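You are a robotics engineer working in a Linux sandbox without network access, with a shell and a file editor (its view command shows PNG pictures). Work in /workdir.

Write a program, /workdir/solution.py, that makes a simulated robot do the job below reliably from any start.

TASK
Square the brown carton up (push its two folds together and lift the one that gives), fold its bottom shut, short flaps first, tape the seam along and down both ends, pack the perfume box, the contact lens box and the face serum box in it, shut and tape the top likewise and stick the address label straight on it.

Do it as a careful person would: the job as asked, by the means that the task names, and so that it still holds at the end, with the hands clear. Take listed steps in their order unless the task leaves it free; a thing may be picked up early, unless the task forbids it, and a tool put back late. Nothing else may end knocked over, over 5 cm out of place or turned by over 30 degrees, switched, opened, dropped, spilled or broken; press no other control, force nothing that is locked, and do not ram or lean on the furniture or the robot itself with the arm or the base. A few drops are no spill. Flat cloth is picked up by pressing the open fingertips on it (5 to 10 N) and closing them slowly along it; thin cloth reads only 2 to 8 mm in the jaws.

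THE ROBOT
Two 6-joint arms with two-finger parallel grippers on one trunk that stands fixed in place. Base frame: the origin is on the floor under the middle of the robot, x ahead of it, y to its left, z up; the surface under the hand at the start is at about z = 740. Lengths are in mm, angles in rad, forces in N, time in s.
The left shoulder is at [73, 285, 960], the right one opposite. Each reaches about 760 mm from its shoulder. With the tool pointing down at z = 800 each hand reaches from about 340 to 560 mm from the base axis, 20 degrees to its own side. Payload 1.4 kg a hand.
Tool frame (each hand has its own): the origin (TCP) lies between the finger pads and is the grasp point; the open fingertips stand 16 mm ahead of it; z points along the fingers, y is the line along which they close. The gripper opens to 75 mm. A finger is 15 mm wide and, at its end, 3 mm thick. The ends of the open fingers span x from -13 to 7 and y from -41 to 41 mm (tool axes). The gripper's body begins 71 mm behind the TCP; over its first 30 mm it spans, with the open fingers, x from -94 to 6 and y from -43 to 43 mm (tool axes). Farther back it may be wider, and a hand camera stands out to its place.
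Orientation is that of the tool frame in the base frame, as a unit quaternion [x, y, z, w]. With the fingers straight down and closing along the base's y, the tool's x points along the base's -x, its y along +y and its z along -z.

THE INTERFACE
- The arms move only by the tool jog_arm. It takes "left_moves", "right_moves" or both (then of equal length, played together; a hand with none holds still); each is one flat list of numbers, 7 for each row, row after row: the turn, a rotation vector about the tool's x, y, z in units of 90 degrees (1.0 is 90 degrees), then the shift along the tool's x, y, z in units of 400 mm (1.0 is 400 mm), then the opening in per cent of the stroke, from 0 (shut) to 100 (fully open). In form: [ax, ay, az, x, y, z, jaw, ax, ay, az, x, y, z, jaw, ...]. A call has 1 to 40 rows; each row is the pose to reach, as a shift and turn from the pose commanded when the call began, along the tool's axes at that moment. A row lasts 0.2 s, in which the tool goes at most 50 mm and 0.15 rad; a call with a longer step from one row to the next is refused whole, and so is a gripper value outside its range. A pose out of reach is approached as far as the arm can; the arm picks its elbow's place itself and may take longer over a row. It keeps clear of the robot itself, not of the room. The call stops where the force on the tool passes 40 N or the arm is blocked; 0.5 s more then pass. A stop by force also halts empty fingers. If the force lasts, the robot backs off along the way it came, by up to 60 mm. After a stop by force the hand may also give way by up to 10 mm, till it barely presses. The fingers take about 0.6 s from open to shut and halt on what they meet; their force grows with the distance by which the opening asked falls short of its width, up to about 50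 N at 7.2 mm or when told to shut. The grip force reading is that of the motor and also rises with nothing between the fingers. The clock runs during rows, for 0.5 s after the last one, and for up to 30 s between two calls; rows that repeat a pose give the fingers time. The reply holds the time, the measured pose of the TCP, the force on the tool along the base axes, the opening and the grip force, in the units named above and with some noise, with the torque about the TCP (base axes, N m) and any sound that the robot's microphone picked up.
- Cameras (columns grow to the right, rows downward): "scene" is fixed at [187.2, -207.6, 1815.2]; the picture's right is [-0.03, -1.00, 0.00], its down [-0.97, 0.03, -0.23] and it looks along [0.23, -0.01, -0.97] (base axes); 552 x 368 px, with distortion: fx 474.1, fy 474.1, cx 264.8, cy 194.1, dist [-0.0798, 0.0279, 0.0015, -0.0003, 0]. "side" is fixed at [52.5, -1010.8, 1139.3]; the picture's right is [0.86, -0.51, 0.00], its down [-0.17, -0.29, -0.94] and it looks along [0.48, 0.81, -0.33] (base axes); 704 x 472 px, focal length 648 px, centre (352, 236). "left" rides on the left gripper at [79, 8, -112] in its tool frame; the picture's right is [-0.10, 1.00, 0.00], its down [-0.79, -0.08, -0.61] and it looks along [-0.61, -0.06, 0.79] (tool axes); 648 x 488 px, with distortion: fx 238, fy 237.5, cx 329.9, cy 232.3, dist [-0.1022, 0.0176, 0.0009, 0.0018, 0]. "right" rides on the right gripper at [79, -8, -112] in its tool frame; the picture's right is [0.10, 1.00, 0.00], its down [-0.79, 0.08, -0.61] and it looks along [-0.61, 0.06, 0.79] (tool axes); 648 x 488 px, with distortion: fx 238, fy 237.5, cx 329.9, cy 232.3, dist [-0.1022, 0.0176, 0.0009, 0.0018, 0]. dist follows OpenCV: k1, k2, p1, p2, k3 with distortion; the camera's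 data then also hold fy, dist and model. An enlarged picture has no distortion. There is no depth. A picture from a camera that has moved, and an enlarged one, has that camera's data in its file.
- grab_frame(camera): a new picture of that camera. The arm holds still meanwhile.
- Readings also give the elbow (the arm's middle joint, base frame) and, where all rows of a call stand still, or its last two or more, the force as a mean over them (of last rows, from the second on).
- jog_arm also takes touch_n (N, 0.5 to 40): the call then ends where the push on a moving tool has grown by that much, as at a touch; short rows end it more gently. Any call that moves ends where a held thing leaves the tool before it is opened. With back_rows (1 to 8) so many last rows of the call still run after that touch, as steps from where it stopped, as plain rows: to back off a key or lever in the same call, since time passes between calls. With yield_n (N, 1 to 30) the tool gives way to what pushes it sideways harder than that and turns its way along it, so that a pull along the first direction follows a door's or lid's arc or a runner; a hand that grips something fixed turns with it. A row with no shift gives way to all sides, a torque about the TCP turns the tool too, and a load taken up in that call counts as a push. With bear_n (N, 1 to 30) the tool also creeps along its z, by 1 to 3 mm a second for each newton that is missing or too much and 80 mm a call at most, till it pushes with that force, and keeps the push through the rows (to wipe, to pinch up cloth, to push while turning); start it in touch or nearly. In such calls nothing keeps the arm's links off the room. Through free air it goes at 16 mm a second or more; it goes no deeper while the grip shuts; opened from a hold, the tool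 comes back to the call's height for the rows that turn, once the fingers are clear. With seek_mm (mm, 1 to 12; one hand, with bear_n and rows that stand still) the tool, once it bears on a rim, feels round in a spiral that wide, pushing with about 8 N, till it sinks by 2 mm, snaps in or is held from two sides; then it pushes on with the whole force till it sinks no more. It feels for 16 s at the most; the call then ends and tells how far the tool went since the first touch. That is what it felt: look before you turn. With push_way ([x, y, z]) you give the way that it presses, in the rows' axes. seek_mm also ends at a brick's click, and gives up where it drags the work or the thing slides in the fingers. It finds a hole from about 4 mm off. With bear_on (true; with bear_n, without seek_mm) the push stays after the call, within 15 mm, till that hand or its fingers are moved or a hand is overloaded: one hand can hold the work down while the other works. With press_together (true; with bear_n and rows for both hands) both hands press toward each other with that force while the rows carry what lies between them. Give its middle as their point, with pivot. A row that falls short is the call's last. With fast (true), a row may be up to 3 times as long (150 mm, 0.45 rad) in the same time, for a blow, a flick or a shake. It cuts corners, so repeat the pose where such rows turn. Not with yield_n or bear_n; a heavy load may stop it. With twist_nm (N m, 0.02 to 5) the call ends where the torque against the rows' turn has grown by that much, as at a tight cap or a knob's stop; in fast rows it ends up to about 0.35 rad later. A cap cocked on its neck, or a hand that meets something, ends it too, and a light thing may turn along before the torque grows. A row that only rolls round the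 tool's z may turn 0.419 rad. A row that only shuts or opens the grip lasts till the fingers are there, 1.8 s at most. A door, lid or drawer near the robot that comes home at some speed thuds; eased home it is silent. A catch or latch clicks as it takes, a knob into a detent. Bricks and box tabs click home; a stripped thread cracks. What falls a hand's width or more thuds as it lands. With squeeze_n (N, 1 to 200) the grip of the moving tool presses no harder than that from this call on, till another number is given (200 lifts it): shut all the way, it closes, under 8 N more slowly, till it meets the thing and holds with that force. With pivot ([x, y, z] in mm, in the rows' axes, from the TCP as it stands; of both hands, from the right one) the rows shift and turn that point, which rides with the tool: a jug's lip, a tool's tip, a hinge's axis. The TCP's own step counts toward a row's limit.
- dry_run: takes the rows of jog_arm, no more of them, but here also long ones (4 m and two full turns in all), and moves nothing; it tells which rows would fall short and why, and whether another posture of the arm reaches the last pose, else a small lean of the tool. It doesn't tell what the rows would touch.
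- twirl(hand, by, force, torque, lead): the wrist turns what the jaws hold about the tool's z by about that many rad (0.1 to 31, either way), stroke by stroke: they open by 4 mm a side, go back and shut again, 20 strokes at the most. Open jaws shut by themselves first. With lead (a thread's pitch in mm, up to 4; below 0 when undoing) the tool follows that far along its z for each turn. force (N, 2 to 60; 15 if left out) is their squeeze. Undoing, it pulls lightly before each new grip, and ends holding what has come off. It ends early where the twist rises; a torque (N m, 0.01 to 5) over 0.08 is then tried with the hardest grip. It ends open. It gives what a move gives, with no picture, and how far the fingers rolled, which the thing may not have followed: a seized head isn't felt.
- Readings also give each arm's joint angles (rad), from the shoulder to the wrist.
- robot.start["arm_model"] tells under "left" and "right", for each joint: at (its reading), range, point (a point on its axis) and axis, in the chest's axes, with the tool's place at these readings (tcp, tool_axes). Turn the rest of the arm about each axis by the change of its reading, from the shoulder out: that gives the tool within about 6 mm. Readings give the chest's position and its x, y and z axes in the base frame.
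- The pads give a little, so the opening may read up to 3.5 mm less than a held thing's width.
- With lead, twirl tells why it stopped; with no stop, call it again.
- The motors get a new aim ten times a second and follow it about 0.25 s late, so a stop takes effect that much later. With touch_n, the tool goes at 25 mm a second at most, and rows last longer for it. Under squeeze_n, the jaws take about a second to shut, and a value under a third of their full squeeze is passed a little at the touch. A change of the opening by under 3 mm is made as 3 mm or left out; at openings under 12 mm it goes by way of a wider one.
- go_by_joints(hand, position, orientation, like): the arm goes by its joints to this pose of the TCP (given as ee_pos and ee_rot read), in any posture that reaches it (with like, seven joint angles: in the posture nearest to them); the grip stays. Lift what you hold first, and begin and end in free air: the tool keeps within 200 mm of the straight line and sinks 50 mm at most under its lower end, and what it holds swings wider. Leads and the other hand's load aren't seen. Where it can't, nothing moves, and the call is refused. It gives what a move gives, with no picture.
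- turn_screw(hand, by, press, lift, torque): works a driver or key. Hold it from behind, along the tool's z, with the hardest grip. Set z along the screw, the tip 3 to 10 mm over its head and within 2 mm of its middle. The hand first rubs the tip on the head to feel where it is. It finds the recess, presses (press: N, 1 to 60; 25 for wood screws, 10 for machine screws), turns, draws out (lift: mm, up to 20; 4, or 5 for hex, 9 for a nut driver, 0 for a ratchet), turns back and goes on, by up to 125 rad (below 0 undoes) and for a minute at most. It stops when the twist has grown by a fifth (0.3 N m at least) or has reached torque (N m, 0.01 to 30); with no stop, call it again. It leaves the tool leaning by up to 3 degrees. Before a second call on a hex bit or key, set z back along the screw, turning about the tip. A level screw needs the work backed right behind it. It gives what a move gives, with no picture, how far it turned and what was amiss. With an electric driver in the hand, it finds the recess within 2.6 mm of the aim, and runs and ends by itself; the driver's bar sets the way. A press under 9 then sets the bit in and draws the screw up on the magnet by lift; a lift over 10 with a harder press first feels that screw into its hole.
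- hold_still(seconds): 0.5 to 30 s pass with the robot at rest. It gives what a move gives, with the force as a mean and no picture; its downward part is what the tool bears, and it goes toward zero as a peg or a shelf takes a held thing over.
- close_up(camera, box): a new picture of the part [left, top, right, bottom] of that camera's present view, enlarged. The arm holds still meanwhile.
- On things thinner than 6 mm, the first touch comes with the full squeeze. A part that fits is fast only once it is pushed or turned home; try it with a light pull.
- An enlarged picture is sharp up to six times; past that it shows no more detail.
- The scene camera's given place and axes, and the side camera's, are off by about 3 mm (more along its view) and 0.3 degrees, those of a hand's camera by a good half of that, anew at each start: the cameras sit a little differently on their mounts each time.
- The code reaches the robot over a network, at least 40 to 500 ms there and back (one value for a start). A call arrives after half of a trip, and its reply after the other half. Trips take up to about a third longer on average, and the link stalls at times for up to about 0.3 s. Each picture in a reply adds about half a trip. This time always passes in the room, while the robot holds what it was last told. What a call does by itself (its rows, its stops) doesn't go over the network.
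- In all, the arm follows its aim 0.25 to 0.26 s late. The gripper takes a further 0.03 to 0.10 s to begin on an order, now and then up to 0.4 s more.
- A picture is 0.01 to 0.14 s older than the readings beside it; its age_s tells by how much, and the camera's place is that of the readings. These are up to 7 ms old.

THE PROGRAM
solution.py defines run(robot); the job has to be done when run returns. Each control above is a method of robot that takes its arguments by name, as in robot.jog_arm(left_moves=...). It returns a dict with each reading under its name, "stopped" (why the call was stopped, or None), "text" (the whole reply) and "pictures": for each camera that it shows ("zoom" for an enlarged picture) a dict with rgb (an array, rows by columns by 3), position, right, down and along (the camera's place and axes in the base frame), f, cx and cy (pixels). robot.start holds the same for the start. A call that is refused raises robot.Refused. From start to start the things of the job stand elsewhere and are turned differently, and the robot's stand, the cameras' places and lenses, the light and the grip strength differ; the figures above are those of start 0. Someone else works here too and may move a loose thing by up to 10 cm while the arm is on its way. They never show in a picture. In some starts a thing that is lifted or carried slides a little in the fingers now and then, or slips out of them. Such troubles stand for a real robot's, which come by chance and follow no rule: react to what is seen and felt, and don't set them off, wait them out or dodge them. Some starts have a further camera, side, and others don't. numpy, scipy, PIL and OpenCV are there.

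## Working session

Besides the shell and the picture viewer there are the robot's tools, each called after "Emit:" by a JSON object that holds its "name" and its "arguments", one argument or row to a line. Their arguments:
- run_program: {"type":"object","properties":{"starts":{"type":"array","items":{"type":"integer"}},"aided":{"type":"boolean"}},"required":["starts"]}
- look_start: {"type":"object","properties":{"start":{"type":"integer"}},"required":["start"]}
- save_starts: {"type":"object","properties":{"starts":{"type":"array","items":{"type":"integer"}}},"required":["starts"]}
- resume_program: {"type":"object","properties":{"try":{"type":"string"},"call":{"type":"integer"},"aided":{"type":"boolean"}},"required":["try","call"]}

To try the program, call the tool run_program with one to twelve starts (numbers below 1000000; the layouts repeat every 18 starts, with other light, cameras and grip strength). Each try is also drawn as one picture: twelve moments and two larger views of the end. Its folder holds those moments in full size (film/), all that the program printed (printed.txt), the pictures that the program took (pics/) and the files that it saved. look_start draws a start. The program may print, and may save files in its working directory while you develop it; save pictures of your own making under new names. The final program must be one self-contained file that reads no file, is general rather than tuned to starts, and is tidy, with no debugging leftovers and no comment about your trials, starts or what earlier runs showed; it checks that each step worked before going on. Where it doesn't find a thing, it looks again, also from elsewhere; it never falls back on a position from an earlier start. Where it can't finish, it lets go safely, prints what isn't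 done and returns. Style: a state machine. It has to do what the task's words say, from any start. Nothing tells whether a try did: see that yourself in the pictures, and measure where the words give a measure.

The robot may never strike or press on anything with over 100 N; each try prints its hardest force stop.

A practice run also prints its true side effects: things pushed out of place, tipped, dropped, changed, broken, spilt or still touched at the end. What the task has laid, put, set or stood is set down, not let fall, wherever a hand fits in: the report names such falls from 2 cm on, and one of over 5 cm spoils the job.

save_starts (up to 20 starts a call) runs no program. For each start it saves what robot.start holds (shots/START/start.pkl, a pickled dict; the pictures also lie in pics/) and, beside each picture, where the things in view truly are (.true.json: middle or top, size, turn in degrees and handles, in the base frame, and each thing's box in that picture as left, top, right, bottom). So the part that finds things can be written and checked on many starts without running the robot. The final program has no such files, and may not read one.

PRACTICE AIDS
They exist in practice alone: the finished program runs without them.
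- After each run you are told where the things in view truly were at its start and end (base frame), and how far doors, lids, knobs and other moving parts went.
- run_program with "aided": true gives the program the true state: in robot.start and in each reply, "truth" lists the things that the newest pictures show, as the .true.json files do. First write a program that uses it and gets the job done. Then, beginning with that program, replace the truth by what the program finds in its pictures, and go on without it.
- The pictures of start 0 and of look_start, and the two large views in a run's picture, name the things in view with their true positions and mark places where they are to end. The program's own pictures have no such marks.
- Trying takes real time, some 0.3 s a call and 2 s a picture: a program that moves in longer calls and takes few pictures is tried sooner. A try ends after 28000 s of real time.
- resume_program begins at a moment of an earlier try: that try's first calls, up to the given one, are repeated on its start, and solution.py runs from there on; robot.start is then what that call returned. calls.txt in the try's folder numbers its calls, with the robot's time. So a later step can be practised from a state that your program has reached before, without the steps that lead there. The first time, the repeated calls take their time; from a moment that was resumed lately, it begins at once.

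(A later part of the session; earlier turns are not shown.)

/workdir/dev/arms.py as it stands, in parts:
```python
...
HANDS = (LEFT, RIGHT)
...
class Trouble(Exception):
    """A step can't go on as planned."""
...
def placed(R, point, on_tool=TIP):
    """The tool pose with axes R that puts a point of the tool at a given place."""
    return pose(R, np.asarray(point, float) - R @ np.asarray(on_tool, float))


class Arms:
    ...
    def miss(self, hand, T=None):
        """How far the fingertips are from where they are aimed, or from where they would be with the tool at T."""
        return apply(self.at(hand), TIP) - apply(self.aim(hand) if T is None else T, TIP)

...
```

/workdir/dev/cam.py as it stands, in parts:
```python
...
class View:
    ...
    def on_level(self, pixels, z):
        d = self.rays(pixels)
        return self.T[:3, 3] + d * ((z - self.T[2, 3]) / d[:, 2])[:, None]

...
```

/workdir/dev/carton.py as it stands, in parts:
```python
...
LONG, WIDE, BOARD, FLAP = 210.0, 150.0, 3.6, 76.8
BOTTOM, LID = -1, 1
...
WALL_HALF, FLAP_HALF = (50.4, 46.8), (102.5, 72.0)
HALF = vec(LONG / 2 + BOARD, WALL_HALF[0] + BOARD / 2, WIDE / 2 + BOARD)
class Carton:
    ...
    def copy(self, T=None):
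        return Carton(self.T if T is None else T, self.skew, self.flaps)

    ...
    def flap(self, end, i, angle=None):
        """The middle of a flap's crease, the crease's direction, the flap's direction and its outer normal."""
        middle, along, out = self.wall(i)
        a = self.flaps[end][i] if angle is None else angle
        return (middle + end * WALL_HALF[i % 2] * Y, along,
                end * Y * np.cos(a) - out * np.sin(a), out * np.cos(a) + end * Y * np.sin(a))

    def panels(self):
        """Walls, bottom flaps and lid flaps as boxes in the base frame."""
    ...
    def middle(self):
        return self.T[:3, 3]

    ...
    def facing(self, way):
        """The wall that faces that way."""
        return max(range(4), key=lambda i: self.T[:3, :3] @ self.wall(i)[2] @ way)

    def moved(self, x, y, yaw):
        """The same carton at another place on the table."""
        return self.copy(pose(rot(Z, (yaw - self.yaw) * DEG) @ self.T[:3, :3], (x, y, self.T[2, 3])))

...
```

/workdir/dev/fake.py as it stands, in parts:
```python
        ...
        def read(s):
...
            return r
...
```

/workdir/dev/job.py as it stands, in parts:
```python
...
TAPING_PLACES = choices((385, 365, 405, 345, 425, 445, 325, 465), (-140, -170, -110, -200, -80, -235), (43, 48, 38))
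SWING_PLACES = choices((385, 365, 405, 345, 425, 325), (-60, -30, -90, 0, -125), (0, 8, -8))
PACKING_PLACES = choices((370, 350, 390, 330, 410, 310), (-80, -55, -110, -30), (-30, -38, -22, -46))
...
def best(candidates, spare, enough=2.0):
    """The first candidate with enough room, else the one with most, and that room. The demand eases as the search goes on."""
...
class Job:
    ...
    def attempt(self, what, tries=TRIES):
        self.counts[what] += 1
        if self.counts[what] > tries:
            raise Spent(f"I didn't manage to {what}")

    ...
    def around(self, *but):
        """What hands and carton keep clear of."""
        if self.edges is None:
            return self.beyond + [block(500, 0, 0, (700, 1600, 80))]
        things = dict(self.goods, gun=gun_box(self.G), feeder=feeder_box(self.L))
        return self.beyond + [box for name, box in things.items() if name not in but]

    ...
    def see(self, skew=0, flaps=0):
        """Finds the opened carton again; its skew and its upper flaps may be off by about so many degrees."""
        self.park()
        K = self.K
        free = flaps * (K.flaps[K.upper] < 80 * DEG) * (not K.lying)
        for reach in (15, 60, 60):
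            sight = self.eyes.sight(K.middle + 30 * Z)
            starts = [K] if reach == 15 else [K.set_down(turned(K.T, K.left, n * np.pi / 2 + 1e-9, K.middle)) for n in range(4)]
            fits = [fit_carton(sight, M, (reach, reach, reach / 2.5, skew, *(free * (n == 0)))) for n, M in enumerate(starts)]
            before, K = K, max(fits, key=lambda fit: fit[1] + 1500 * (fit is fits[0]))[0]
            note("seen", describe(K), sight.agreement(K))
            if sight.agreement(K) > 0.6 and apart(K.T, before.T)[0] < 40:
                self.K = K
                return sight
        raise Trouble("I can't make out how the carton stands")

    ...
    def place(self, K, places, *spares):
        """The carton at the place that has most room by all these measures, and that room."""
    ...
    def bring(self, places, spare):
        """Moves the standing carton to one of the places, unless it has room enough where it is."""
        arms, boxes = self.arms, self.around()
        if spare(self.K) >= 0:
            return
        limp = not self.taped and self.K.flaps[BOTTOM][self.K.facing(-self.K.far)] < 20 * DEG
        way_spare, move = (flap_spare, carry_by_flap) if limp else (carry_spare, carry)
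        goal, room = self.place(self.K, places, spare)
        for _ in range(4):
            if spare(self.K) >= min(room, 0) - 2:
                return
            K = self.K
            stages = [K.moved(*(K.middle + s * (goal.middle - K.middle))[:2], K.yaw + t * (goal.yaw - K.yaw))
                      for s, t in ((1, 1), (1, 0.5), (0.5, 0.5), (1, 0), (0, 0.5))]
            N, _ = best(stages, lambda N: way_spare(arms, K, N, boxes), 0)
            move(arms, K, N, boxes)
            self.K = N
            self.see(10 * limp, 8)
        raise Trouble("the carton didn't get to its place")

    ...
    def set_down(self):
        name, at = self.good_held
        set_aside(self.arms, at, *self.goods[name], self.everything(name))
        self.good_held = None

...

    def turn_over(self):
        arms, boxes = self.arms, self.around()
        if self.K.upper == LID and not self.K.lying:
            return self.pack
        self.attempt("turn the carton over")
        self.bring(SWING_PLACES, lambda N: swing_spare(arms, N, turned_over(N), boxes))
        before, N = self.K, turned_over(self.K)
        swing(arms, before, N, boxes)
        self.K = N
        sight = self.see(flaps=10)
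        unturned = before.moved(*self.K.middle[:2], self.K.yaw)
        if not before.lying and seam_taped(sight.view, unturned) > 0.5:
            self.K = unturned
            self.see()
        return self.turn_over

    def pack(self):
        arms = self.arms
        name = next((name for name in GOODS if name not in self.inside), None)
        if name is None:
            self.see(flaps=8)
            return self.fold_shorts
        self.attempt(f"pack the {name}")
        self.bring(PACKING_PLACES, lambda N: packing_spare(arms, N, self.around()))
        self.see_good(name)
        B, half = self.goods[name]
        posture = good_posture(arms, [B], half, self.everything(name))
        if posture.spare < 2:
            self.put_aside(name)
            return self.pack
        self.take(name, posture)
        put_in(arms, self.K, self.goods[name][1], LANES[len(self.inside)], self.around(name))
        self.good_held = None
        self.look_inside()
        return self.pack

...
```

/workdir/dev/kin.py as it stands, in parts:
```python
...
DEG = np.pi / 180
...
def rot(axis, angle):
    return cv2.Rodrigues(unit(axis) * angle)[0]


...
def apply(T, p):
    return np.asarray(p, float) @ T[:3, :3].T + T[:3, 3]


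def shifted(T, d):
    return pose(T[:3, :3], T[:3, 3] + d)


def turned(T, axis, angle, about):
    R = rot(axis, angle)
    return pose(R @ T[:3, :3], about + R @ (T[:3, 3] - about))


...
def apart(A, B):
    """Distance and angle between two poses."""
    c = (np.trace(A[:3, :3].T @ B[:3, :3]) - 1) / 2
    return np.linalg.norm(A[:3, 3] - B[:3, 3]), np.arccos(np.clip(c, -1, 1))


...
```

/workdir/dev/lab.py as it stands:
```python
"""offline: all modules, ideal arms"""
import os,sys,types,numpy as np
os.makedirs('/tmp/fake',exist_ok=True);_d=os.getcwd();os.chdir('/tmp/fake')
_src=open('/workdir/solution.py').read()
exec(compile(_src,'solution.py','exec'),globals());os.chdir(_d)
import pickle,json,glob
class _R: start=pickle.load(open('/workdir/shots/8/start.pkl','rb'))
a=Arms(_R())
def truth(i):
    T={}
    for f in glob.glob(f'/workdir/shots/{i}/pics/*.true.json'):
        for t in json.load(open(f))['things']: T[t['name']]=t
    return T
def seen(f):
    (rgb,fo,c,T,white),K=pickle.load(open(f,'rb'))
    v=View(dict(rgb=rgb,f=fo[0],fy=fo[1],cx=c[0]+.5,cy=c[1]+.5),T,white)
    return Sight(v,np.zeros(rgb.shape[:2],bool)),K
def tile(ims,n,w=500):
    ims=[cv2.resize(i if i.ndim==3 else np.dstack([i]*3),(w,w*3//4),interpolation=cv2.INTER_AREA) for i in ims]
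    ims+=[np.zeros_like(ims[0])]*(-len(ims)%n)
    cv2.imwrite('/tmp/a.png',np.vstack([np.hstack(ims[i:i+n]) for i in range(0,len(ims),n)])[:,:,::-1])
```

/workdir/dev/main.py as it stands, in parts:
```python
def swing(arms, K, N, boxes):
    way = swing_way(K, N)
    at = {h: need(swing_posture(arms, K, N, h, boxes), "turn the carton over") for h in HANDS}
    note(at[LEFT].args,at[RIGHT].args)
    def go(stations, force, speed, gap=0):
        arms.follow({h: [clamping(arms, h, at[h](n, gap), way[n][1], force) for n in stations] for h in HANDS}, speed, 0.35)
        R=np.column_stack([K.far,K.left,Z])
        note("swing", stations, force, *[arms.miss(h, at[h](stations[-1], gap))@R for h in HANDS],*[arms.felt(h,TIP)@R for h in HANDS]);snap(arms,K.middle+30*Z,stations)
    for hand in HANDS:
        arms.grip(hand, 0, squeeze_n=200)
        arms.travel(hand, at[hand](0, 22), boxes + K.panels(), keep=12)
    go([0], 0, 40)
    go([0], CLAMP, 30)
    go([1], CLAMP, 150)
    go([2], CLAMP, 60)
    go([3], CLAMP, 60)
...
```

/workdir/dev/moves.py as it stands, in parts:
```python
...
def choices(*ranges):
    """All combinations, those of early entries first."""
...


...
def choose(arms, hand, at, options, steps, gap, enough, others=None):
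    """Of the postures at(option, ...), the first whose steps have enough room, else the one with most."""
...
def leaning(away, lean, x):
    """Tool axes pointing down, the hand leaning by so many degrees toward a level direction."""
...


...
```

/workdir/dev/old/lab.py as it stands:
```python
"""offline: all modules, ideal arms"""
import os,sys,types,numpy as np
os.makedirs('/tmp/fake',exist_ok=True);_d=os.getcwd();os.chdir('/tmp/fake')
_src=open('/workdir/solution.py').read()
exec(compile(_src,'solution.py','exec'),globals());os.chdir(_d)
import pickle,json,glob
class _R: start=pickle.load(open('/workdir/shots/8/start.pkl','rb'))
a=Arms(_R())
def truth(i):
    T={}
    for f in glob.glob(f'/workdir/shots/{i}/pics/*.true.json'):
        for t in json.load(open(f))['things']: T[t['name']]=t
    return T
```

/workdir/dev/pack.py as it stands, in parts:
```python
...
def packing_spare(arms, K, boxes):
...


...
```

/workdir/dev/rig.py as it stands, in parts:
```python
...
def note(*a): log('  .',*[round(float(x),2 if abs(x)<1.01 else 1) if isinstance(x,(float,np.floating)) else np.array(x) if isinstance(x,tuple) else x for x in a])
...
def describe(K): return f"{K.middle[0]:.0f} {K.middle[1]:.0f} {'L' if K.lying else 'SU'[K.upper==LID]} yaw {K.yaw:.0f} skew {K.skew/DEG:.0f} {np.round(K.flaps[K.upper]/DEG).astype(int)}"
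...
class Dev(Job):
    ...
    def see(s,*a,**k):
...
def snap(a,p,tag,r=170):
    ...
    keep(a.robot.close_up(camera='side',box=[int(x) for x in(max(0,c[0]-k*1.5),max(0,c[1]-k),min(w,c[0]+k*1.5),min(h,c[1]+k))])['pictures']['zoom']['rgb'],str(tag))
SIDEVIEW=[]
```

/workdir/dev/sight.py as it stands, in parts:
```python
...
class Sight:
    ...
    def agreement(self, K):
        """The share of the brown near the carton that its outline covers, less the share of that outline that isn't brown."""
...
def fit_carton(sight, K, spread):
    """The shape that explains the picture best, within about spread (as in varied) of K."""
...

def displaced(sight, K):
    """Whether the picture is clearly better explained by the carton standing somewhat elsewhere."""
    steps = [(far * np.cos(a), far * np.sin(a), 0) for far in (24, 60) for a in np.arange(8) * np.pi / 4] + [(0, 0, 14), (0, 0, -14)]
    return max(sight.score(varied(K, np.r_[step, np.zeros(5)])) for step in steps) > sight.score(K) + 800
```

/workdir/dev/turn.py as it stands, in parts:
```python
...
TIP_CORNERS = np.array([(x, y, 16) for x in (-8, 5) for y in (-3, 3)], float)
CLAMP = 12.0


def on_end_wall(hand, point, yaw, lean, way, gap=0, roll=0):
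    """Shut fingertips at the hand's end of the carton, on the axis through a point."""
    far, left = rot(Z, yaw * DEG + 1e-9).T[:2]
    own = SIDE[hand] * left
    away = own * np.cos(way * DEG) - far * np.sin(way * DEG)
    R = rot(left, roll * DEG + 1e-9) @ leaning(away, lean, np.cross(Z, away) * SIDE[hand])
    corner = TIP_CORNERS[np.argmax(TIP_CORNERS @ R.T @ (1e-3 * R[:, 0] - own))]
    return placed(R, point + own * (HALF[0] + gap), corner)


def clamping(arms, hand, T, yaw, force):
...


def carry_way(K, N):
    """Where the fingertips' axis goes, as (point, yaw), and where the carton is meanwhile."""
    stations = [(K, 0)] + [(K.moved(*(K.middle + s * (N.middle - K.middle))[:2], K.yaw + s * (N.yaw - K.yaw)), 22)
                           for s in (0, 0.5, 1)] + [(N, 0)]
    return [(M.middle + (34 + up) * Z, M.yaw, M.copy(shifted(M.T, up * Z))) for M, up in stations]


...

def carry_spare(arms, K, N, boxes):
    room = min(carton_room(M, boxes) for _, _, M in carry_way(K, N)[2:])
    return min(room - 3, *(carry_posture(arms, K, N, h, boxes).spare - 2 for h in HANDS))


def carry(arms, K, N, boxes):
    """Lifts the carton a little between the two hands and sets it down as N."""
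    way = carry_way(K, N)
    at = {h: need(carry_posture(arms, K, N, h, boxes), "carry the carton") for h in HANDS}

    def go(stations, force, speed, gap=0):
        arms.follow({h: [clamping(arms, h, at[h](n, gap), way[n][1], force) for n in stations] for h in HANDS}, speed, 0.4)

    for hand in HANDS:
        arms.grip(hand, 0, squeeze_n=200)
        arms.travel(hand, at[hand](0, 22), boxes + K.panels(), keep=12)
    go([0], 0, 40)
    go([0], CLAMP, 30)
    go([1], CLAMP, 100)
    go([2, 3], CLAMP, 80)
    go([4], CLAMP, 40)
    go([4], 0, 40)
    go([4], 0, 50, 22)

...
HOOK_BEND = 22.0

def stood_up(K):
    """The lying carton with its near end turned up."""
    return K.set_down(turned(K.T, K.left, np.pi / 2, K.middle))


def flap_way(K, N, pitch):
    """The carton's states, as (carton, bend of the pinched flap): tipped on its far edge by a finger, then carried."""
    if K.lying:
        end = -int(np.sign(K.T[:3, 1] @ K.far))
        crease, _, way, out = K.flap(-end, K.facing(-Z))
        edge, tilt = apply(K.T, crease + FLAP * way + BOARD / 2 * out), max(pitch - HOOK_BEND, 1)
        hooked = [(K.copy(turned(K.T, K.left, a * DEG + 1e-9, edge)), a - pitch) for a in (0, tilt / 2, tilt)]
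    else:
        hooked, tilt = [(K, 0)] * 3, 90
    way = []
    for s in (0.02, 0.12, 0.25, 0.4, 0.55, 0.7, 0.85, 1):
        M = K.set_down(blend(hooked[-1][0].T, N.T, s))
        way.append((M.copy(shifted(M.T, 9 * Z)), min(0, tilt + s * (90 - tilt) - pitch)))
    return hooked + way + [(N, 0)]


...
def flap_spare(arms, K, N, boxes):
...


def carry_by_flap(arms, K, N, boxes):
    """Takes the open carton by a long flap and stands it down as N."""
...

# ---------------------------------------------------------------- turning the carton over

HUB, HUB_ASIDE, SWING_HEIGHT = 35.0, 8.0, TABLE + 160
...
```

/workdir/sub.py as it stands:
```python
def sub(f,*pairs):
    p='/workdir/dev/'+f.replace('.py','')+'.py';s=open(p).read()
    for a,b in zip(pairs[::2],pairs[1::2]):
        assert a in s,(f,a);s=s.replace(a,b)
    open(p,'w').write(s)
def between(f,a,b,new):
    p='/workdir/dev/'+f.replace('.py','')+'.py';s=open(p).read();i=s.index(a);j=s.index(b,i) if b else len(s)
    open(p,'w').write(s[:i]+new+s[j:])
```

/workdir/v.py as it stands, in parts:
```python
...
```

```bash
cd /workdir && cp dev/turn.py dev/gone/turn_swing.py && cat > /tmp/e.py <<'E'
from sub import *
between('turn','\n# ---------------------------------------------------------------- turning the carton over',None,'')
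sub('turn','CLAMP = 12.0','CLAMP = 14.0','gap=0, roll=0):','gap=0):','R = rot(left, roll * DEG + 1e-9) @ leaning(','R = leaning(')
between('turn','def carry_way(','def carry_spare(','''def tumbled(K):
    """The carton with its near side turned up."""
    return K.set_down(turned(K.T, K.left, np.pi / 2, K.middle))


def carry_way(K, N):
    """The carton's states on the way from K to N, and the point in it that the fingertips' axis goes through.

    To lay the carton down, that axis is near one long wall: the carton's own weight tips it while it is lifted,
    and it comes down on the arc round its lid's lower edge.
    """
    stations = [K.moved(*(K.middle + s * (N.middle - K.middle))[:2], K.yaw + s * (N.yaw - K.yaw)) for s in (0, 0.5, 1)]
    if K.lying == N.lying:
        return [K, *[M.copy(shifted(M.T, 20 * Z)) for M in stations], N], K.T[:3, :3].T @ (28 * Z)
    hub = K.T[:3, :3].T @ (-38 * K.far - 6 * Z)
    edge = N.middle - (WALL_HALF[0] + FLAP) * N.far - HALF[2] * Z
    landing = [N.copy(turned(N.T, N.left, 1e-9 - a * DEG, edge)) for a in (30, 20, 10, 0)]
    first, last = apply(K.T, hub) + 15 * K.far, apply(landing[0].T, hub) + 8 * Z
    first[2] = last[2]
    hanging = [K.copy(placed(rot(M.left, tilt * DEG) @ M.T[:3, :3], first + s * (last - first), hub))
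               for M, s, tilt in zip(stations, (0, 0.5, 1), (55, 80, 80))]
    return [K, *hanging, *landing], hub


def carry_posture(arms, K, N, hand, boxes):
    """at(station, gap) for carrying the carton from K to N."""
    way, hub = carry_way(K, N)

    def at(option, n, gap=0):
        return on_end_wall(hand, apply(way[n].T, hub), way[n].yaw, *option, gap)

    def steps(at):
        return ([(at(n, 22), boxes + way[n].panels(), []) for n in (0, -1)]
                + [(at(n), boxes, way[n].panels()) for n in (0, 2, -1)]
                + [(clamping(arms, hand, at(n), way[n].yaw, CLAMP), [], []) for n in (1, 3)])

    return choose(arms, hand, at, choices((42, 48, 36, 55, 62), (15, 0, 30, 45, -15)), steps, 0, 8)


''')
sub('turn','''for _, _, M in carry_way(K, N)[2:])''','''for M in carry_way(K, N)[0][1:])''',
'''    """Lifts the carton a little between the two hands and sets it down as N."""
    way = carry_way(K, N)''','''    """Lifts the carton between the two hands and sets it down as N."""
    way, _ = carry_way(K, N)''',
'''way[n][1], force) for n in stations] for h in HANDS}, speed, 0.4)
''','''way[n].yaw, force) for n in stations] for h in HANDS}, speed, 0.4)
        note("carry", stations, force, *[arms.miss(h, at[h](stations[-1], gap)) @ rot(Z, way[stations[-1]].yaw * DEG + 1e-9) for h in HANDS]); SNAP and snap(arms, K.middle + 30 * Z, stations)
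''','''    go([1], CLAMP, 100)
    go([2, 3], CLAMP, 80)
    go([4], CLAMP, 40)
    go([4], 0, 40)
    go([4], 0, 50, 22)''','''    go([1], CLAMP, 30)
    go([2, 3], CLAMP, 70)
    go(range(4, len(way)), CLAMP, 40)
    go([-1], 0, 40)
    go([-1], 0, 50, 22)''','''def stood_up(K):
    """The lying carton with its near end turned up."""
    return K.set_down(turned(K.T, K.left, np.pi / 2, K.middle))


''','','''        edge, tilt = apply(K.T, crease + FLAP * way + BOARD / 2 * out), max(pitch - HOOK_BEND, 1)
''','''        edge = apply(K.T, crease + FLAP * way * (abs(way[1]) > 0.5) + BOARD / 2 * out)
        tilt = max(pitch - HOOK_BEND, 1)
''')
sub('job','stood_up(','tumbled(','SWING_PLACES = choices((385, 365, 405, 345, 425, 325), (-60, -30, -90, 0, -125), (0, 8, -8))',
 'LYING_PLACES = choices((420, 395, 445, 370, 470, 345), (-140, -110, -175, -210, -80, -245), (0, 12, -12, -25))')
between('job','    def turn_over(self):','    def pack(self):','''    def turn_over(self):
        """Lays the carton on a long wall, and stands it on its bottom by a lid flap."""
        arms, K, boxes = self.arms, self.K, self.around()
        if K.upper == LID and not K.lying:
            return self.pack
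        self.attempt("turn the carton over", 7)
        lying = K if K.lying else tumbled(K)
        reachable = [lambda N: flap_spare(arms, K, N, boxes)] if K.lying else []
        N, _ = self.place(tumbled(lying), PACKING_PLACES, lambda N: packing_spare(arms, N, boxes), *reachable)
        if K.lying:
            carry_by_flap(arms, K, N, boxes)
        else:
            upright = N
            N, _ = self.place(lying, LYING_PLACES, lambda N: carry_spare(arms, K, N, boxes), lambda N: flap_spare(arms, N, upright, boxes))
            carry(arms, K, N, boxes)
        self.K = N
        self.see(flaps=10)
        return self.turn_over

''')
between('job','        for reach in (15, 60, 60):','        raise Trouble("I can\'t make out','''        for wide in (False, False, True, False, True):
            sight = self.eyes.sight(K.middle + 30 * Z)
            before, starts = K, rough_cartons(sight, self.K) if wide else [K]
            fits = [fit_carton(sight, M, (15, 15, 6, skew, *(free * (M.lying == self.K.lying)))) for M in starts]
            K = max(fits, key=lambda fit: fit[1])[0]
            note("seen", describe(K), sight.agreement(K))
            if sight.agreement(K) > 0.7 and apart(K.T, before.T)[0] < 40:
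                self.K = K
                return sight
''')
sub('job','''        free = flaps * (K.flaps[K.upper] < 80 * DEG) * (not K.lying)''','''        free = flaps * (K.flaps[K.upper] < 80 * DEG) * (not K.lying)''',
'''        limp = not self.taped and self.K.flaps[BOTTOM][self.K.facing(-self.K.far)] < 20 * DEG
        way_spare, move = (flap_spare, carry_by_flap) if limp else (carry_spare, carry)''','''        by_flap = not self.inside and self.K.flaps[self.K.upper][self.K.facing(-self.K.far)] < 20 * DEG
        way_spare, move = (flap_spare, carry_by_flap) if by_flap else (carry_spare, carry)''','self.see(10 * limp, 8)','self.see(10 * (not self.taped), 8)')
sub('sight','def displaced(','''def rough_cartons(sight, K):
    """For the carton as it stood, and toppled either way: the place and yaw on the table that explain the picture best."""
    count, parts, sizes, middles = cv2.connectedComponentsWithStats((sight.brown > 0.5).astype(np.uint8))
    if count < 2:
        return [K]
    found = []
    for turn in (0, 1, -1):
        M = K.set_down(turned(K.T, K.left, turn * np.pi / 2 + 1e-9, K.middle))
        x, y, _ = sight.view.on_level(middles[1 + np.argmax(sizes[1:, cv2.CC_STAT_AREA])], M.middle[2] + 20)[0]
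        yaws = M.yaw + np.arange(-90, 90, 12) if M.skew > 0 and not M.lying else M.yaw + np.arange(-48, 49, 12)
        found.append(max((M.moved(x, y, yaw + 1e-6) for yaw in yaws), key=sight.score))
    return found


def displaced(''')
sub('sight','''        yaws = M.yaw + np.arange(-90, 90, 12) if M.skew > 0 and not M.lying else M.yaw + np.arange(-48, 49, 12)
        found.append(max((M.moved(x, y, yaw + 1e-6) for yaw in yaws), key=sight.score))''','''        found.append(max((M.moved(x, y, yaw) for yaw in range(-84, 85, 12)), key=sight.score))''','count, parts, sizes','count, _, sizes')
E
python3 /tmp/e.py && sed -i 's/^SIDEVIEW=\[\]/SIDEVIEW=[];SNAP=False/' dev/rig.py && printf "SNAP=True\ndef run(robot): Dev(robot,'fold_shorts',('074_start8',358)).run()\n" > dev/main.py && ./mk.sh && cat dev/fake.py dev/pack.py && sed -n '/^def rot(/,/^$/p' dev/kin.py
```

```text
#!/usr/bin/env python3
"""fake.py layouts...: the whole job on an ideal kinematic robot; perception is stubbed."""
import sys,os
from multiprocessing import Pool
def one(i):
    os.makedirs(f'/tmp/fake{i}',exist_ok=True);os.chdir(f'/tmp/fake{i}')
    G={'__name__':'sol_'};exec(compile(open('/workdir/solution.py').read(),'solution.py','exec'),G);globals().update(G)
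    import json
    T={t['name']:t for f in glob.glob(f'/workdir/shots/{i}/pics/*.true.json') for t in json.load(open(f))['things']}
    S=pickle.load(open(f'/workdir/shots/{i}/start.pkl','rb'));v=View(S['pictures']['scene'])
    N=('front','right','back','left');names=['brown carton']+[f'brown carton {n} wall' for n in N[1:]]+[f'brown carton {n} {w} flap' for w in('bottom','top') for n in N]
    A,B=(np.array(x,float) for x in zip(*[(b[0][:3,3],T[k]['centre']) for b,k in zip(opened(np.eye(4)).panels(),names) if k in T]))
    a0,b0=A-A.mean(0),B-B.mean(0);yaw=np.arctan2((a0[:,0]*b0[:,1]-a0[:,1]*b0[:,0]).sum(),(a0[:,:2]*b0[:,:2]).sum());R=rot(Z,yaw);C=pose(R,(*(B.mean(0)-R@A.mean(0))[:2],TABLE))
    guns={9:(430,-600,10),13:(440,-480,15),14:(430,-500,0),17:(476,-618,5)}
    class Fake:
        class Refused(Exception): pass
        start=S
        def read(s):
            r={'stopped':None,'text':'heard: rip snap'*0,'time':round(s.t,1)}
            for h,T in s.T.items(): r[h+'_ee_pos']=T[:3,3];r[h+'_ee_rot']=Rot.from_matrix(T[:3,:3]).as_quat();r[h+'_finger_gap']=s.gap[h];r[h+'_wrist_force']=[0,0,0]
            return r
        def jog_arm(s,**k):
            for h in s.T:
                if h+'_moves' in k:
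                    rows=np.reshape(k[h+'_moves'],(-1,7));T0=last=s.T[h]
                    for r in rows:
                        T=T0@pose(Rot.from_rotvec(r[:3]*np.pi/2).as_matrix(),r[3:6]*400);d,an=apart(T,last);last=T;assert d<=50 and an<=.15,(d,an)
                    s.T[h]=T;q=k.get('squeeze_n',200);s.gap[h]=max(rows[-1,6]*.75,2*s.job.goods[s.job.good_held[0]][1][1] if q==8 else 2 if q<200 else 0)
            s.t+=.2*len(rows)+.7;return s.read()
        def hold_still(s,seconds): s.t+=seconds;return s.read()
    edges=table_edges(v);G['table_edges']=lambda v:edges;G['HANDLE_GAP']=(-1,80);G['fit_gun']=lambda v,g,*a:(g,1);G['fit_grip']=lambda v,g,*a:(g,1);G['fit_good']=lambda v,n,b:(b,1)
    G['seam_taped']=lambda *a:0;G['shows']=lambda v,m,p:(float(p[:,0].min()>edges[0] and p[:,1].max()<edges[1]),1);G['keep']=lambda *a:0;G['bare_table']=lambda v:0
    G['packed']=lambda *a:list(GOODS)[:len(J.inside)+1]
    Eyes.look=lambda *a:v;Arms.heard=property(lambda s:'rip snap',lambda s,x:0)
    ex=Arms.exerting
    def exerting(s,h,T,*p):
        f=sys._getframe()
        while f:
            if f.f_code.co_name=='choose' or f.f_code.co_name.endswith('_spare'): return ex(s,h,T,*p)
            f=f.f_back
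        if s.solve(h,ex(s,h,T,*p))[1]<0: raise Trouble('loaded aim out of reach')
        return T
    Arms.exerting=exerting;Taper.reach=lambda s,*a:s.lead(*a[:3])
    class Off(Dev):
        def see(s,*a,**k): s.park();return Sight.__new__(Sight)
        def guard(s): pass
        def shot(s,t): pass
        def ck(s,n): pass
        def see_flat(s): s.park();s.K=s.K or opened(C)
        def calibrate(s): return s.survey
        def see_gun(s):
            s.park()
            if s.G is None: s.G=pose(rot(Z,guns[i][2]*DEG+1e-9),(*guns[i][:2],TABLE)) if i in guns else guess_gun(v)
        def see_label(s): t=T['address label'];s.L=pose(rot(Z,(t['yaw']+90)*DEG+1e-9),t['centre'])
        def see_good(s,n): s.park();t=T[n];s.goods.setdefault(n,(pose(rot(Z,t['yaw']*DEG),t['centre']),GOODS[n][1]/2))
        def recover(s,*a): return None
    Sight.view=v
    nd=G['need']
    def need_(p,what,least=0.):
        if p.spare<least: log('!! need',what,round(p.spare),p.at and p.at.args)
        return nd(p,what,least)
    G['need']=need_
    F=Fake();J=F.job=Off(F);F.T={h:J.arms.sent[h].copy() for h in HANDS};F.gap={h:75 for h in HANDS};F.t=0
    try: J.run()
    except Exception: log('!!',traceback.format_exc()[-600:])
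    L=open('log.txt').read().split('\n')
    if os.environ.get('V'): return '\n'.join(l for l in L if not l.startswith(('  . fold','  . roller','  . swing','  . long','  . short')))
    return f'{i} cpu {time.process_time():.0f} sim {F.t:.0f} '+' | '.join(l.replace('  . ','') for l in L if l.startswith('!!') or l.startswith(('  . place','  . gun goal','  . aside')) and float(l.split()[-1])<0)
with Pool(min(os.cpu_count(),9),maxtasksperchild=1) as p:
    for r in p.imap(one,[int(x) for x in sys.argv[1:]] or range(18)): print(r,flush=True)

# ---------------------------------------------------------------- the goods

FLOOR, OFF_MIDDLE, PACKING_PITCH = TABLE + 2 * BOARD, 30.0, 20.0
OVER_CARTON = TABLE + 225
# Grips on a box, as (pitch, distance from its middle, end toward the camera, roll).
PACKING_GRIP = [(PACKING_PITCH, OFF_MIDDLE, end, 0) for end in (1, -1)]
ANY_GRIP = choices((10, 20, -5, -20), (0, OFF_MIDDLE, -OFF_MIDDLE), (1, -1), (0, 12, -12))
# For each box in turn: where it goes in across the carton, and where the fingers then begin to sweep it aside.
LANES, MIDDLE_LANE = ((12, -16), (-12, 20), (5, None)), 5.0


def over(axis, point, pitch, roll=0.0):
    """The tool over a point, its camera toward a level axis and its top leaning away from that by pitch."""
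    return pose(rot(axis, roll * DEG + 1e-9) @ rot(np.cross(Z, axis), -pitch * DEG + 1e-9) @ frame(-Z, axis), point)


def grip_height(half):
    return max(2 * half[2] - 8, 22)


def good_posture(arms, places, half, boxes, grips=PACKING_GRIP):
    """The left hand's grip on a box that lies at each of these places in turn; at(place, height)."""

    def at(option, B, up=0):
        pitch, off, end, roll = option
        point = B[:3, 3] + (grip_height(half) - half[2] + up) * Z
        return over(end * B[:3, 0], point + off * end * B[:3, 0], pitch, roll)

    return choose(arms, LEFT, at, grips,
                  lambda at: [(at(B, up), boxes, []) for B in places for up in (0, 70)], 2 * half[1] + 22, 8)


def pick(arms, eyes, name, box, at, boxes):
    """Lifts a box. Returns it as it lay."""
    arms.grip(LEFT, min(2 * box[1][1] + 24, STROKE), squeeze_n=200)
    arms.travel(LEFT, at(box[0], 70), boxes + [box], keep=15, guarded=False)
    (B, half), share = fit_good(eyes.look(LEFT), name, box)
    note("good", name, B[:2, 3] - box[0][:2, 3], half, share)
    if share < 0.4 or apart(B, box[0])[0] > 20:
        raise Trouble(f"the {name} isn't where it was")
    arms.move(LEFT, at(B, 40), at(B), speed=70)
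    arms.settle({LEFT: at(B)}, tries=1)
    arms.grip(LEFT, 0, squeeze_n=8)
    note("gripped", arms.gap(LEFT))
    if abs(arms.gap(LEFT) - 2 * half[1] + 1) > 6:
        raise Trouble(f"the fingers missed the {name}")
    arms.load[LEFT] = carried(inv(B) @ at(B), np.array([(x, 0, 0, 23) for x in np.linspace(-1, 1, 4) * (half[0] - 18)]))
    if arms.move(LEFT, at(B, 70), speed=80):
        raise Trouble(f"the {name} left the hand")
    return B, half


def let_go(arms, opening):
    arms.grip(LEFT, opening, squeeze_n=200)
    arms.load[LEFT] = None


def set_aside(arms, at, B, half, boxes):
    """Sets the held box down on the table at B."""
    arms.travel(LEFT, at(B, 70), boxes, keep=15, guarded=False)
    arms.settle({LEFT: at(B, 70)}, tries=1)
    arms.shift(LEFT, -70 * Z, speed=50)
    let_go(arms, 2 * half[1] + 20)
    arms.shift(LEFT, 70 * Z, speed=80)


def in_carton(K, across, z):
    """The left hand in the open carton, so far beyond its middle."""
    point = vec(*K.middle[:2], z) + across * K.far - (OFF_MIDDLE + 3) * K.left
    return over(-K.left, point, PACKING_PITCH, 10 + 0.38 * across)


def packing_spare(arms, K, boxes):
    sides = K.without(*[(BOTTOM, i) for i in range(4)])
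    steps = [(in_carton(K, across, z), boxes, sides) for across in (12, -12) for z in (OVER_CARTON, 860, FLOOR + 24)]
    return score(arms, LEFT, steps, 46, None, 20, -np.inf) - 2


def put_in(arms, K, half, lane, boxes):
    """Sets the held box down in the carton, and sweeps it to a long wall unless it is the last."""
    across, beside = lane
    height = FLOOR + grip_height(half)
    arms.travel(LEFT, in_carton(K, across, OVER_CARTON), boxes + K.panels(), keep=10)
    arms.settle({LEFT: in_carton(K, across, OVER_CARTON)}, tries=1)
    trim = arms.aim(LEFT) @ inv(in_carton(K, across, OVER_CARTON))

    def go(*stops, **options):
        return arms.move(LEFT, *[trim @ in_carton(K, *stop) for stop in stops], **options)

    if not go((across, height + 15), speed=70):
        go((across, height), speed=30)
    note("in", arms.miss(LEFT, in_carton(K, across, height)), arms.gap(LEFT))
    let_go(arms, 2 * half[1] + 9)
    if beside is not None:
        go((across, FLOOR + 58), speed=60)
        arms.grip(LEFT, 0)
        go((beside, FLOOR + 58), (beside, FLOOR + 26), speed=50)
        go((MIDDLE_LANE, FLOOR + 26), speed=30, jaws={LEFT: 40})
        arms.grip(LEFT, 56)
        arms.grip(LEFT, 48)
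    go((MIDDLE_LANE, OVER_CARTON), speed=100)


def packed(view, K):
    """The goods that a picture shows in the carton."""
    inside = face(pose(frame(Z, K.left), K.middle), -95, 95, -70, 70, -15)
    return [name for name, (colour, _) in GOODS.items() if shows(view, view.mask(colour), inside)[0] > 0.03]
def rot(axis, angle):
    return cv2.Rodrigues(unit(axis) * angle)[0]
```

Emit:
{"name": "resume_program", "arguments": {
  "try": "074_start8",
  "call": 358
}}

```text
start 8: the program ran to its end; ended at 995 s after 193 calls; force stops 0; side effects: none; picture: runs/076_start8/film.png
truly, at the start (base frame, mm): brown carton middle [340.0, -108.0, 742.0], turned -79.0 degrees; perfume box middle [357.0, 194.0, 758.0], turned 119.0 degrees; brown carton inside top [296.0, -117.0, 818.0], turned -79.0 degrees; contact lens box middle [272.0, 184.0, 753.0], turned 95.0 degrees; face serum box middle [526.0, 264.0, 757.0], turned -100.0 degrees; address label middle [535.0, 101.0, 815.0], turned -118.0 degrees; brown carton left wall middle [334.0, -79.0, 748.0], turned to 2.0 degrees (shut 90.0, open 0.0); brown carton left bottom flap middle [251.0, -96.0, 748.0], turned to 0.0 degrees (shut 90.0, open 0.0); brown carton front bottom flap middle [253.0, -126.0, 742.0], turned to 0.0 degrees (shut 90.0, open 0.0); brown carton left top flap middle [417.0, -62.0, 748.0], turned to 0.0 degrees (shut 90.0, open 0.0); brown carton back wall middle [370.0, -255.0, 751.0], turned to 178.0 degrees (shut 90.0, open 0.0); brown carton front top flap middle [427.0, -91.0, 742.0], turned to 0.0 degrees (shut 90.0, open 0.0); brown carton back bottom flap middle [283.0, -273.0, 751.0], turned to 0.0 degrees (shut 90.0, open 0.0); brown carton right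 wall middle [376.0, -285.0, 744.0], turned to 2.0 degrees (shut 90.0, open 0.0); brown carton right bottom flap middle [293.0, -302.0, 744.0], turned to -0.0 degrees (shut 90.0, open 0.0); brown carton back top flap middle [457.0, -238.0, 751.0], turned to 0.0 degrees (shut 90.0, open 0.0)
truly, at the end (base frame, mm): brown carton middle [446.0, -123.0, 792.0], turned -116.0 degrees; perfume box middle [357.0, 194.0, 758.0], turned 119.0 degrees; brown carton inside top [377.0, -89.0, 748.0], turned -116.0 degrees; contact lens box middle [329.0, -67.0, 760.0], turned -116.0 degrees; face serum box middle [426.0, -120.0, 764.0], turned -116.0 degrees; address label middle [535.0, 101.0, 815.0], turned -118.0 degrees; red tape gun middle [450.0, -498.0, 769.0], turned 32.0 degrees
truly, parts that move: brown carton left wall turns from 90 (shut) to 0 (open) degrees: 2 at the start, 2 to 88.2 on the way, 88.2 at the end; brown carton left bottom flap turns from 90 (shut) to 0 (open) degrees: 0 at the start, 0 to 90 on the way, 89.9 at the end; brown carton front bottom flap turns from 90 (shut) to 0 (open) degrees: 0 at the start, 0 to 90.3 on the way, 90.2 at the end; brown carton left top flap turns from 90 (shut) to 0 (open) degrees: 0 at the start, 0 to 0 on the way, 0 at the end; brown carton back wall turns from 90 (shut) to 0 (open) degrees: 178 at the start, 91.8 to 178 on the way, 91.8 at the end; brown carton front top flap turns from 90 (shut) to 0 (open) degrees: 0 at the start, 0 to 1.3 on the way, 0.2 at the end; brown carton back bottom flap turns from 90 (shut) to 0 (open) degrees: 0 at the start, 0 to 90.3 on the way, 90.2 at the end; brown carton right wall turns from 90 (shut) to 0 (open) degrees: 2 at the start, 2 to 88.2 on the way, 88.2 at the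 end
pack: the contact lens box left the hand
pack: I can't find the contact lens box
Not done: packing the contact lens box, packing the perfume box, taping the top, the label
```

```bash
cd /workdir && ./v.py - 4 400 | cut -c1-170 | head -60
```

```text
/workdir/runs/076_start8
turn_over n=358 t=0 cpu=1
  . place 370 -80 U yaw -30 skew 90 [0 0 0 0] 6.9
  . place 420 -140 L yaw -0 skew 90 [0 0 0 0] 6
  . carry [0] 0 [ 1.1  1.2 -1.7] [-1.9 -0.9 -1.1]
  . carry [0] 14.0 [ 0.3 -3.1  3.7] [-0.7  4.7  0.4]
  . carry [1] 14.0 [-0.9 -5.   3.8] [-0.2  3.  -2.5]
  . carry [2, 3] 14.0 [-2.9 -1.6  0.2] [-2.   4.7  3.2]
  . carry range(4, 8) 14.0 [-3.7  0.1  0.4] [-2.2  6.4  4.9]
  . carry [-1] 0 [ 0.1  1.7 -0.7] [-0.2  0.8  0.6]
  . carry [-1] 0 [ 0.4 -0.1 -1.5] [ 0.6  0.2 -0.2]
  . seen 422 -137 L yaw 0 skew 90 [0 0 0 0] 0.89
turn_over n=381 t=672 cpu=3
  . place 370 -80 U yaw -30 skew 90 [0 0 0 0] 6.9
  . by flap right [50 35 20  1] 10
  . seen 371 -82 U yaw -29 skew 90 [ 2 -1 -1  2] 0.93
turn_over n=392 t=702 cpu=8
  . good face serum box [-8.1  6.9] [46. 17. 17.] 0.88
  . gripped 33.9
  . in [ 2.4 -1.5  4.8] 33.9
  . inside ['face serum box']
pack n=415 t=740 cpu=8
  . good contact lens box [-6.4  2.6] [48. 22. 13.] 0.87
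  . gripped 43.7
   TEXT[425] stopped in row 6 (left hand): the held thing left the tool; the commanded pose is now the measured one
!! pack the contact lens box left the hand ['take', 'pick'] 425
  . TROUBLE pack the contact lens box left the hand
  . seen 373 -83 U yaw -29 skew 90 [ 1 -1  1  1] 0.93
pack n=443 t=773 cpu=12
  . good contact lens box [-4.2 -1.2] [48. 22. 13.] 0.85
  . gripped 43.7
  . in [ 2.1 -4.   3.1] 43.7
  . inside ['face serum box']
pack n=466 t=817 cpu=13
!! pack I can't find the contact lens box ['see_good', 'find'] 484
  . TROUBLE pack I can't find the contact lens box
END 994.1 packing the contact lens box, packing the perfume box, taping the top, the label
```

View /tmp/a.png

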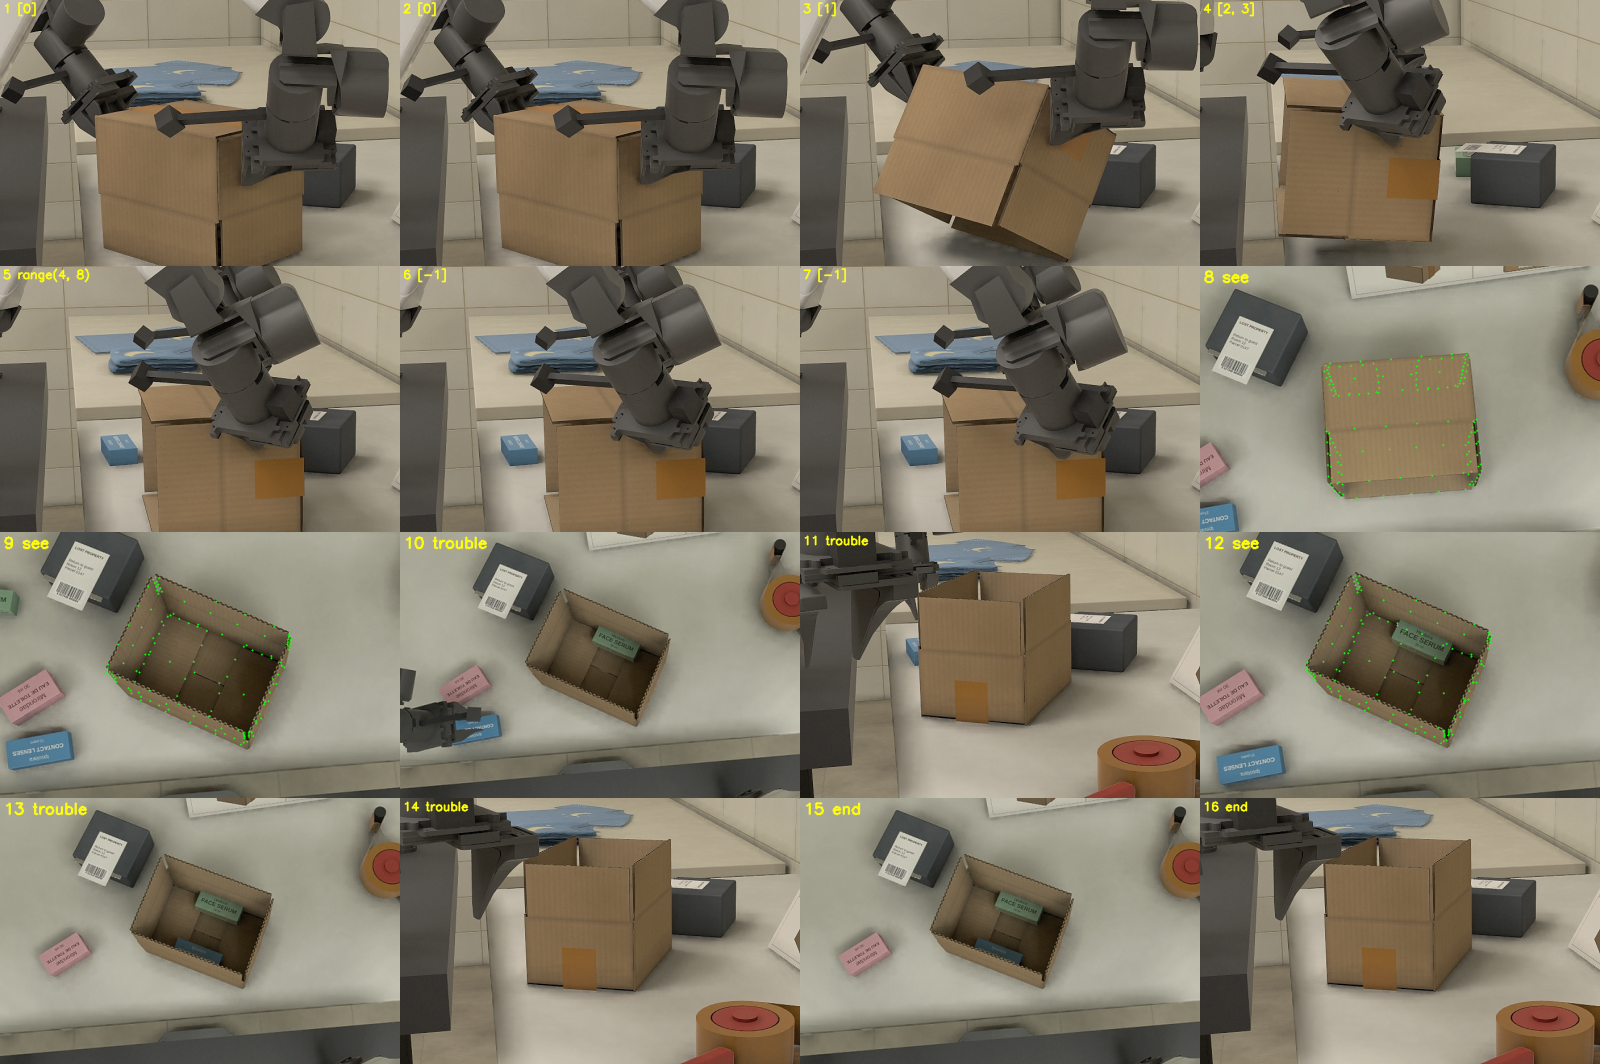

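```bash
cd /workdir && ls runs/076_start8/pics | grep left.png | tr '\n' ' '; cat dev/things.py | sed -n 1,50p; sed -n '/^def face/,/^$/p;/^def shows/,/^$/p;/^def bare_table/,/^$/p' dev/cam.py dev/things.py dev/eyes.py
```

```text
449_left.png 467_left.png 474_left.png 501_left.png 519_left.png 525_left.png 537_left.png 549_left.png 561_left.png 570_left.png 582_left.png 591_left.png 603_left.png 
# ---------------------------------------------------------------- the table, the goods and the label in pictures

GOODS = {"face serum box": (GREEN, vec(92, 34, 34)), "contact lens box": (BLUE, vec(96, 44, 26)),
         "perfume box": (PINK, vec(88, 46, 36))}
# The label's frame: origin in its middle, x along it away from the end that overhangs its feeder, z up.
LABEL_HALF, LABEL_LEVEL, FEEDER = vec(50, 30), 815.0, (vec(33, 0, -37.5), vec(60, 59, 37.5))


def shows(view, mask, points):
    """The share of the points in view that lie in a mask, and the share that are in view."""
    px = view.project(points)
    px = px[view.inside(px, 1)].round().astype(int)
    if view.hidden is not None:
        px = px[~view.hidden[px[:, 1], px[:, 0]]]
    return mask[px[:, 1], px[:, 0]].sum() / max(len(px), 1), len(px) / len(points)


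def face(T, x0, x1, y0, y1, z):
    """Points on a rectangle of a thing."""
    return apply(T, [(x, y, z) for x in np.linspace(x0, x1, 12) for y in np.linspace(y0, y1, 7)])


def bare_table(view):
    return (np.linalg.norm(view.chroma, axis=2) < 0.09) & (view.grey > 0.74)


def table_edges(view):
    """The x of the table's front edge and the y of its left one, or of where it goes out of sight."""
    plan = Plan(view, TABLE, 4.0, (120, -700), (700, 560))
    bare = (plan.of(bare_table(view)) > 0.5) & plan.seen
    bare = cv2.morphologyEx(bare.astype(np.uint8), cv2.MORPH_OPEN, np.ones((4, 4), np.uint8))
    _, labels, stats, _ = cv2.connectedComponentsWithStats(bare)
    bare = stats[labels, 4] * (labels > 0) > 500
    fronts, lefts = bare.argmax(1)[bare.any(1)], len(bare) - bare[::-1].argmax(0)[bare.any(0)]
    return plan.origin[:2] + plan.step * vec(np.percentile(fronts, 25), np.percentile(lefts, 70))


def guess_good(view, name, floor=TABLE, low=(150, -480), high=(720, 520)):
    """A box's pose and half sizes, roughly."""
    colour, size = GOODS[name]
    mask, (a, b) = view.mask(colour), size[:2] / 2
    parts = [(mask, oblong(-a, a, -b, b), 1.6), (mask, oblong(-a - 20, a + 20, -b - 20, b + 20), -1.2)]
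    B, value = Plan(view, floor + size[2] * 0.7, 2.5, low, high).match(parts, np.arange(0, 180, 6) * DEG)
    return (pose(B[:3, :3], (*B[:2, 3], floor + size[2] / 2)), size / 2) if value > 0.3 else None


def fit_good(view, name, box):
    """The box as it lies, on its broad side or on its narrow one, and the share of its outline that was found."""
    colour, size = GOODS[name]
def shows(view, mask, points):
    """The share of the points in view that lie in a mask, and the share that are in view."""
    px = view.project(points)
    px = px[view.inside(px, 1)].round().astype(int)
    if view.hidden is not None:
        px = px[~view.hidden[px[:, 1], px[:, 0]]]
    return mask[px[:, 1], px[:, 0]].sum() / max(len(px), 1), len(px) / len(points)

def face(T, x0, x1, y0, y1, z):
    """Points on a rectangle of a thing."""
    return apply(T, [(x, y, z) for x in np.linspace(x0, x1, 12) for y in np.linspace(y0, y1, 7)])

def bare_table(view):
    return (np.linalg.norm(view.chroma, axis=2) < 0.09) & (view.grey > 0.74)
```

```bash
cd /workdir && ls runs/076_start8/pics | sed -n 1,200p | grep -v json | tr '\n' ' ' | cut -c1-900; cat > /tmp/t.py <<'E'
exec(open('dev/lab.py').read())
ims=[]
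for n in (467,519,525):
    im=cv2.imread(f'runs/076_start8/pics/{n}_left.png')[:,:,::-1];ims.append(im)
tile(ims,3)
E
python3 /tmp/t.py
```

```text
408_right.png 411_zoom.png 414_zoom.png 416_zoom.png 418_zoom.png 420_zoom.png 422_zoom.png 424_zoom.png 426_zoom.png 428_zoom.png 432_zoom.png 435_zoom.png 444_zoom.png 445_scene.png 446_zoom.png 449_left.png 455_zoom.png 467_left.png 470_scene.png 471_zoom.png 474_left.png 479_zoom.png 480_zoom.png 490_scene.png 491_zoom.png 492_scene.png 493_zoom.png 494_scene.png 495_zoom.png 496_zoom.png 497_scene.png 498_zoom.png 501_left.png 507_zoom.png 519_left.png 522_scene.png 525_left.png 529_right.png 533_right.png 537_left.png 539_zoom.png 540_zoom.png 544_scene.png 545_zoom.png 546_scene.png 549_left.png 553_right.png 557_right.png 561_left.png 565_scene.png 566_zoom.png 567_scene.png 570_left.png 574_right.png 578_right.png 582_left.png 586_scene.png 587_zoom.png 588_scene.png 591_left.png 595_right.png 599_right.png 603_left.png 605_zoom.png 606_zoom.png 
```

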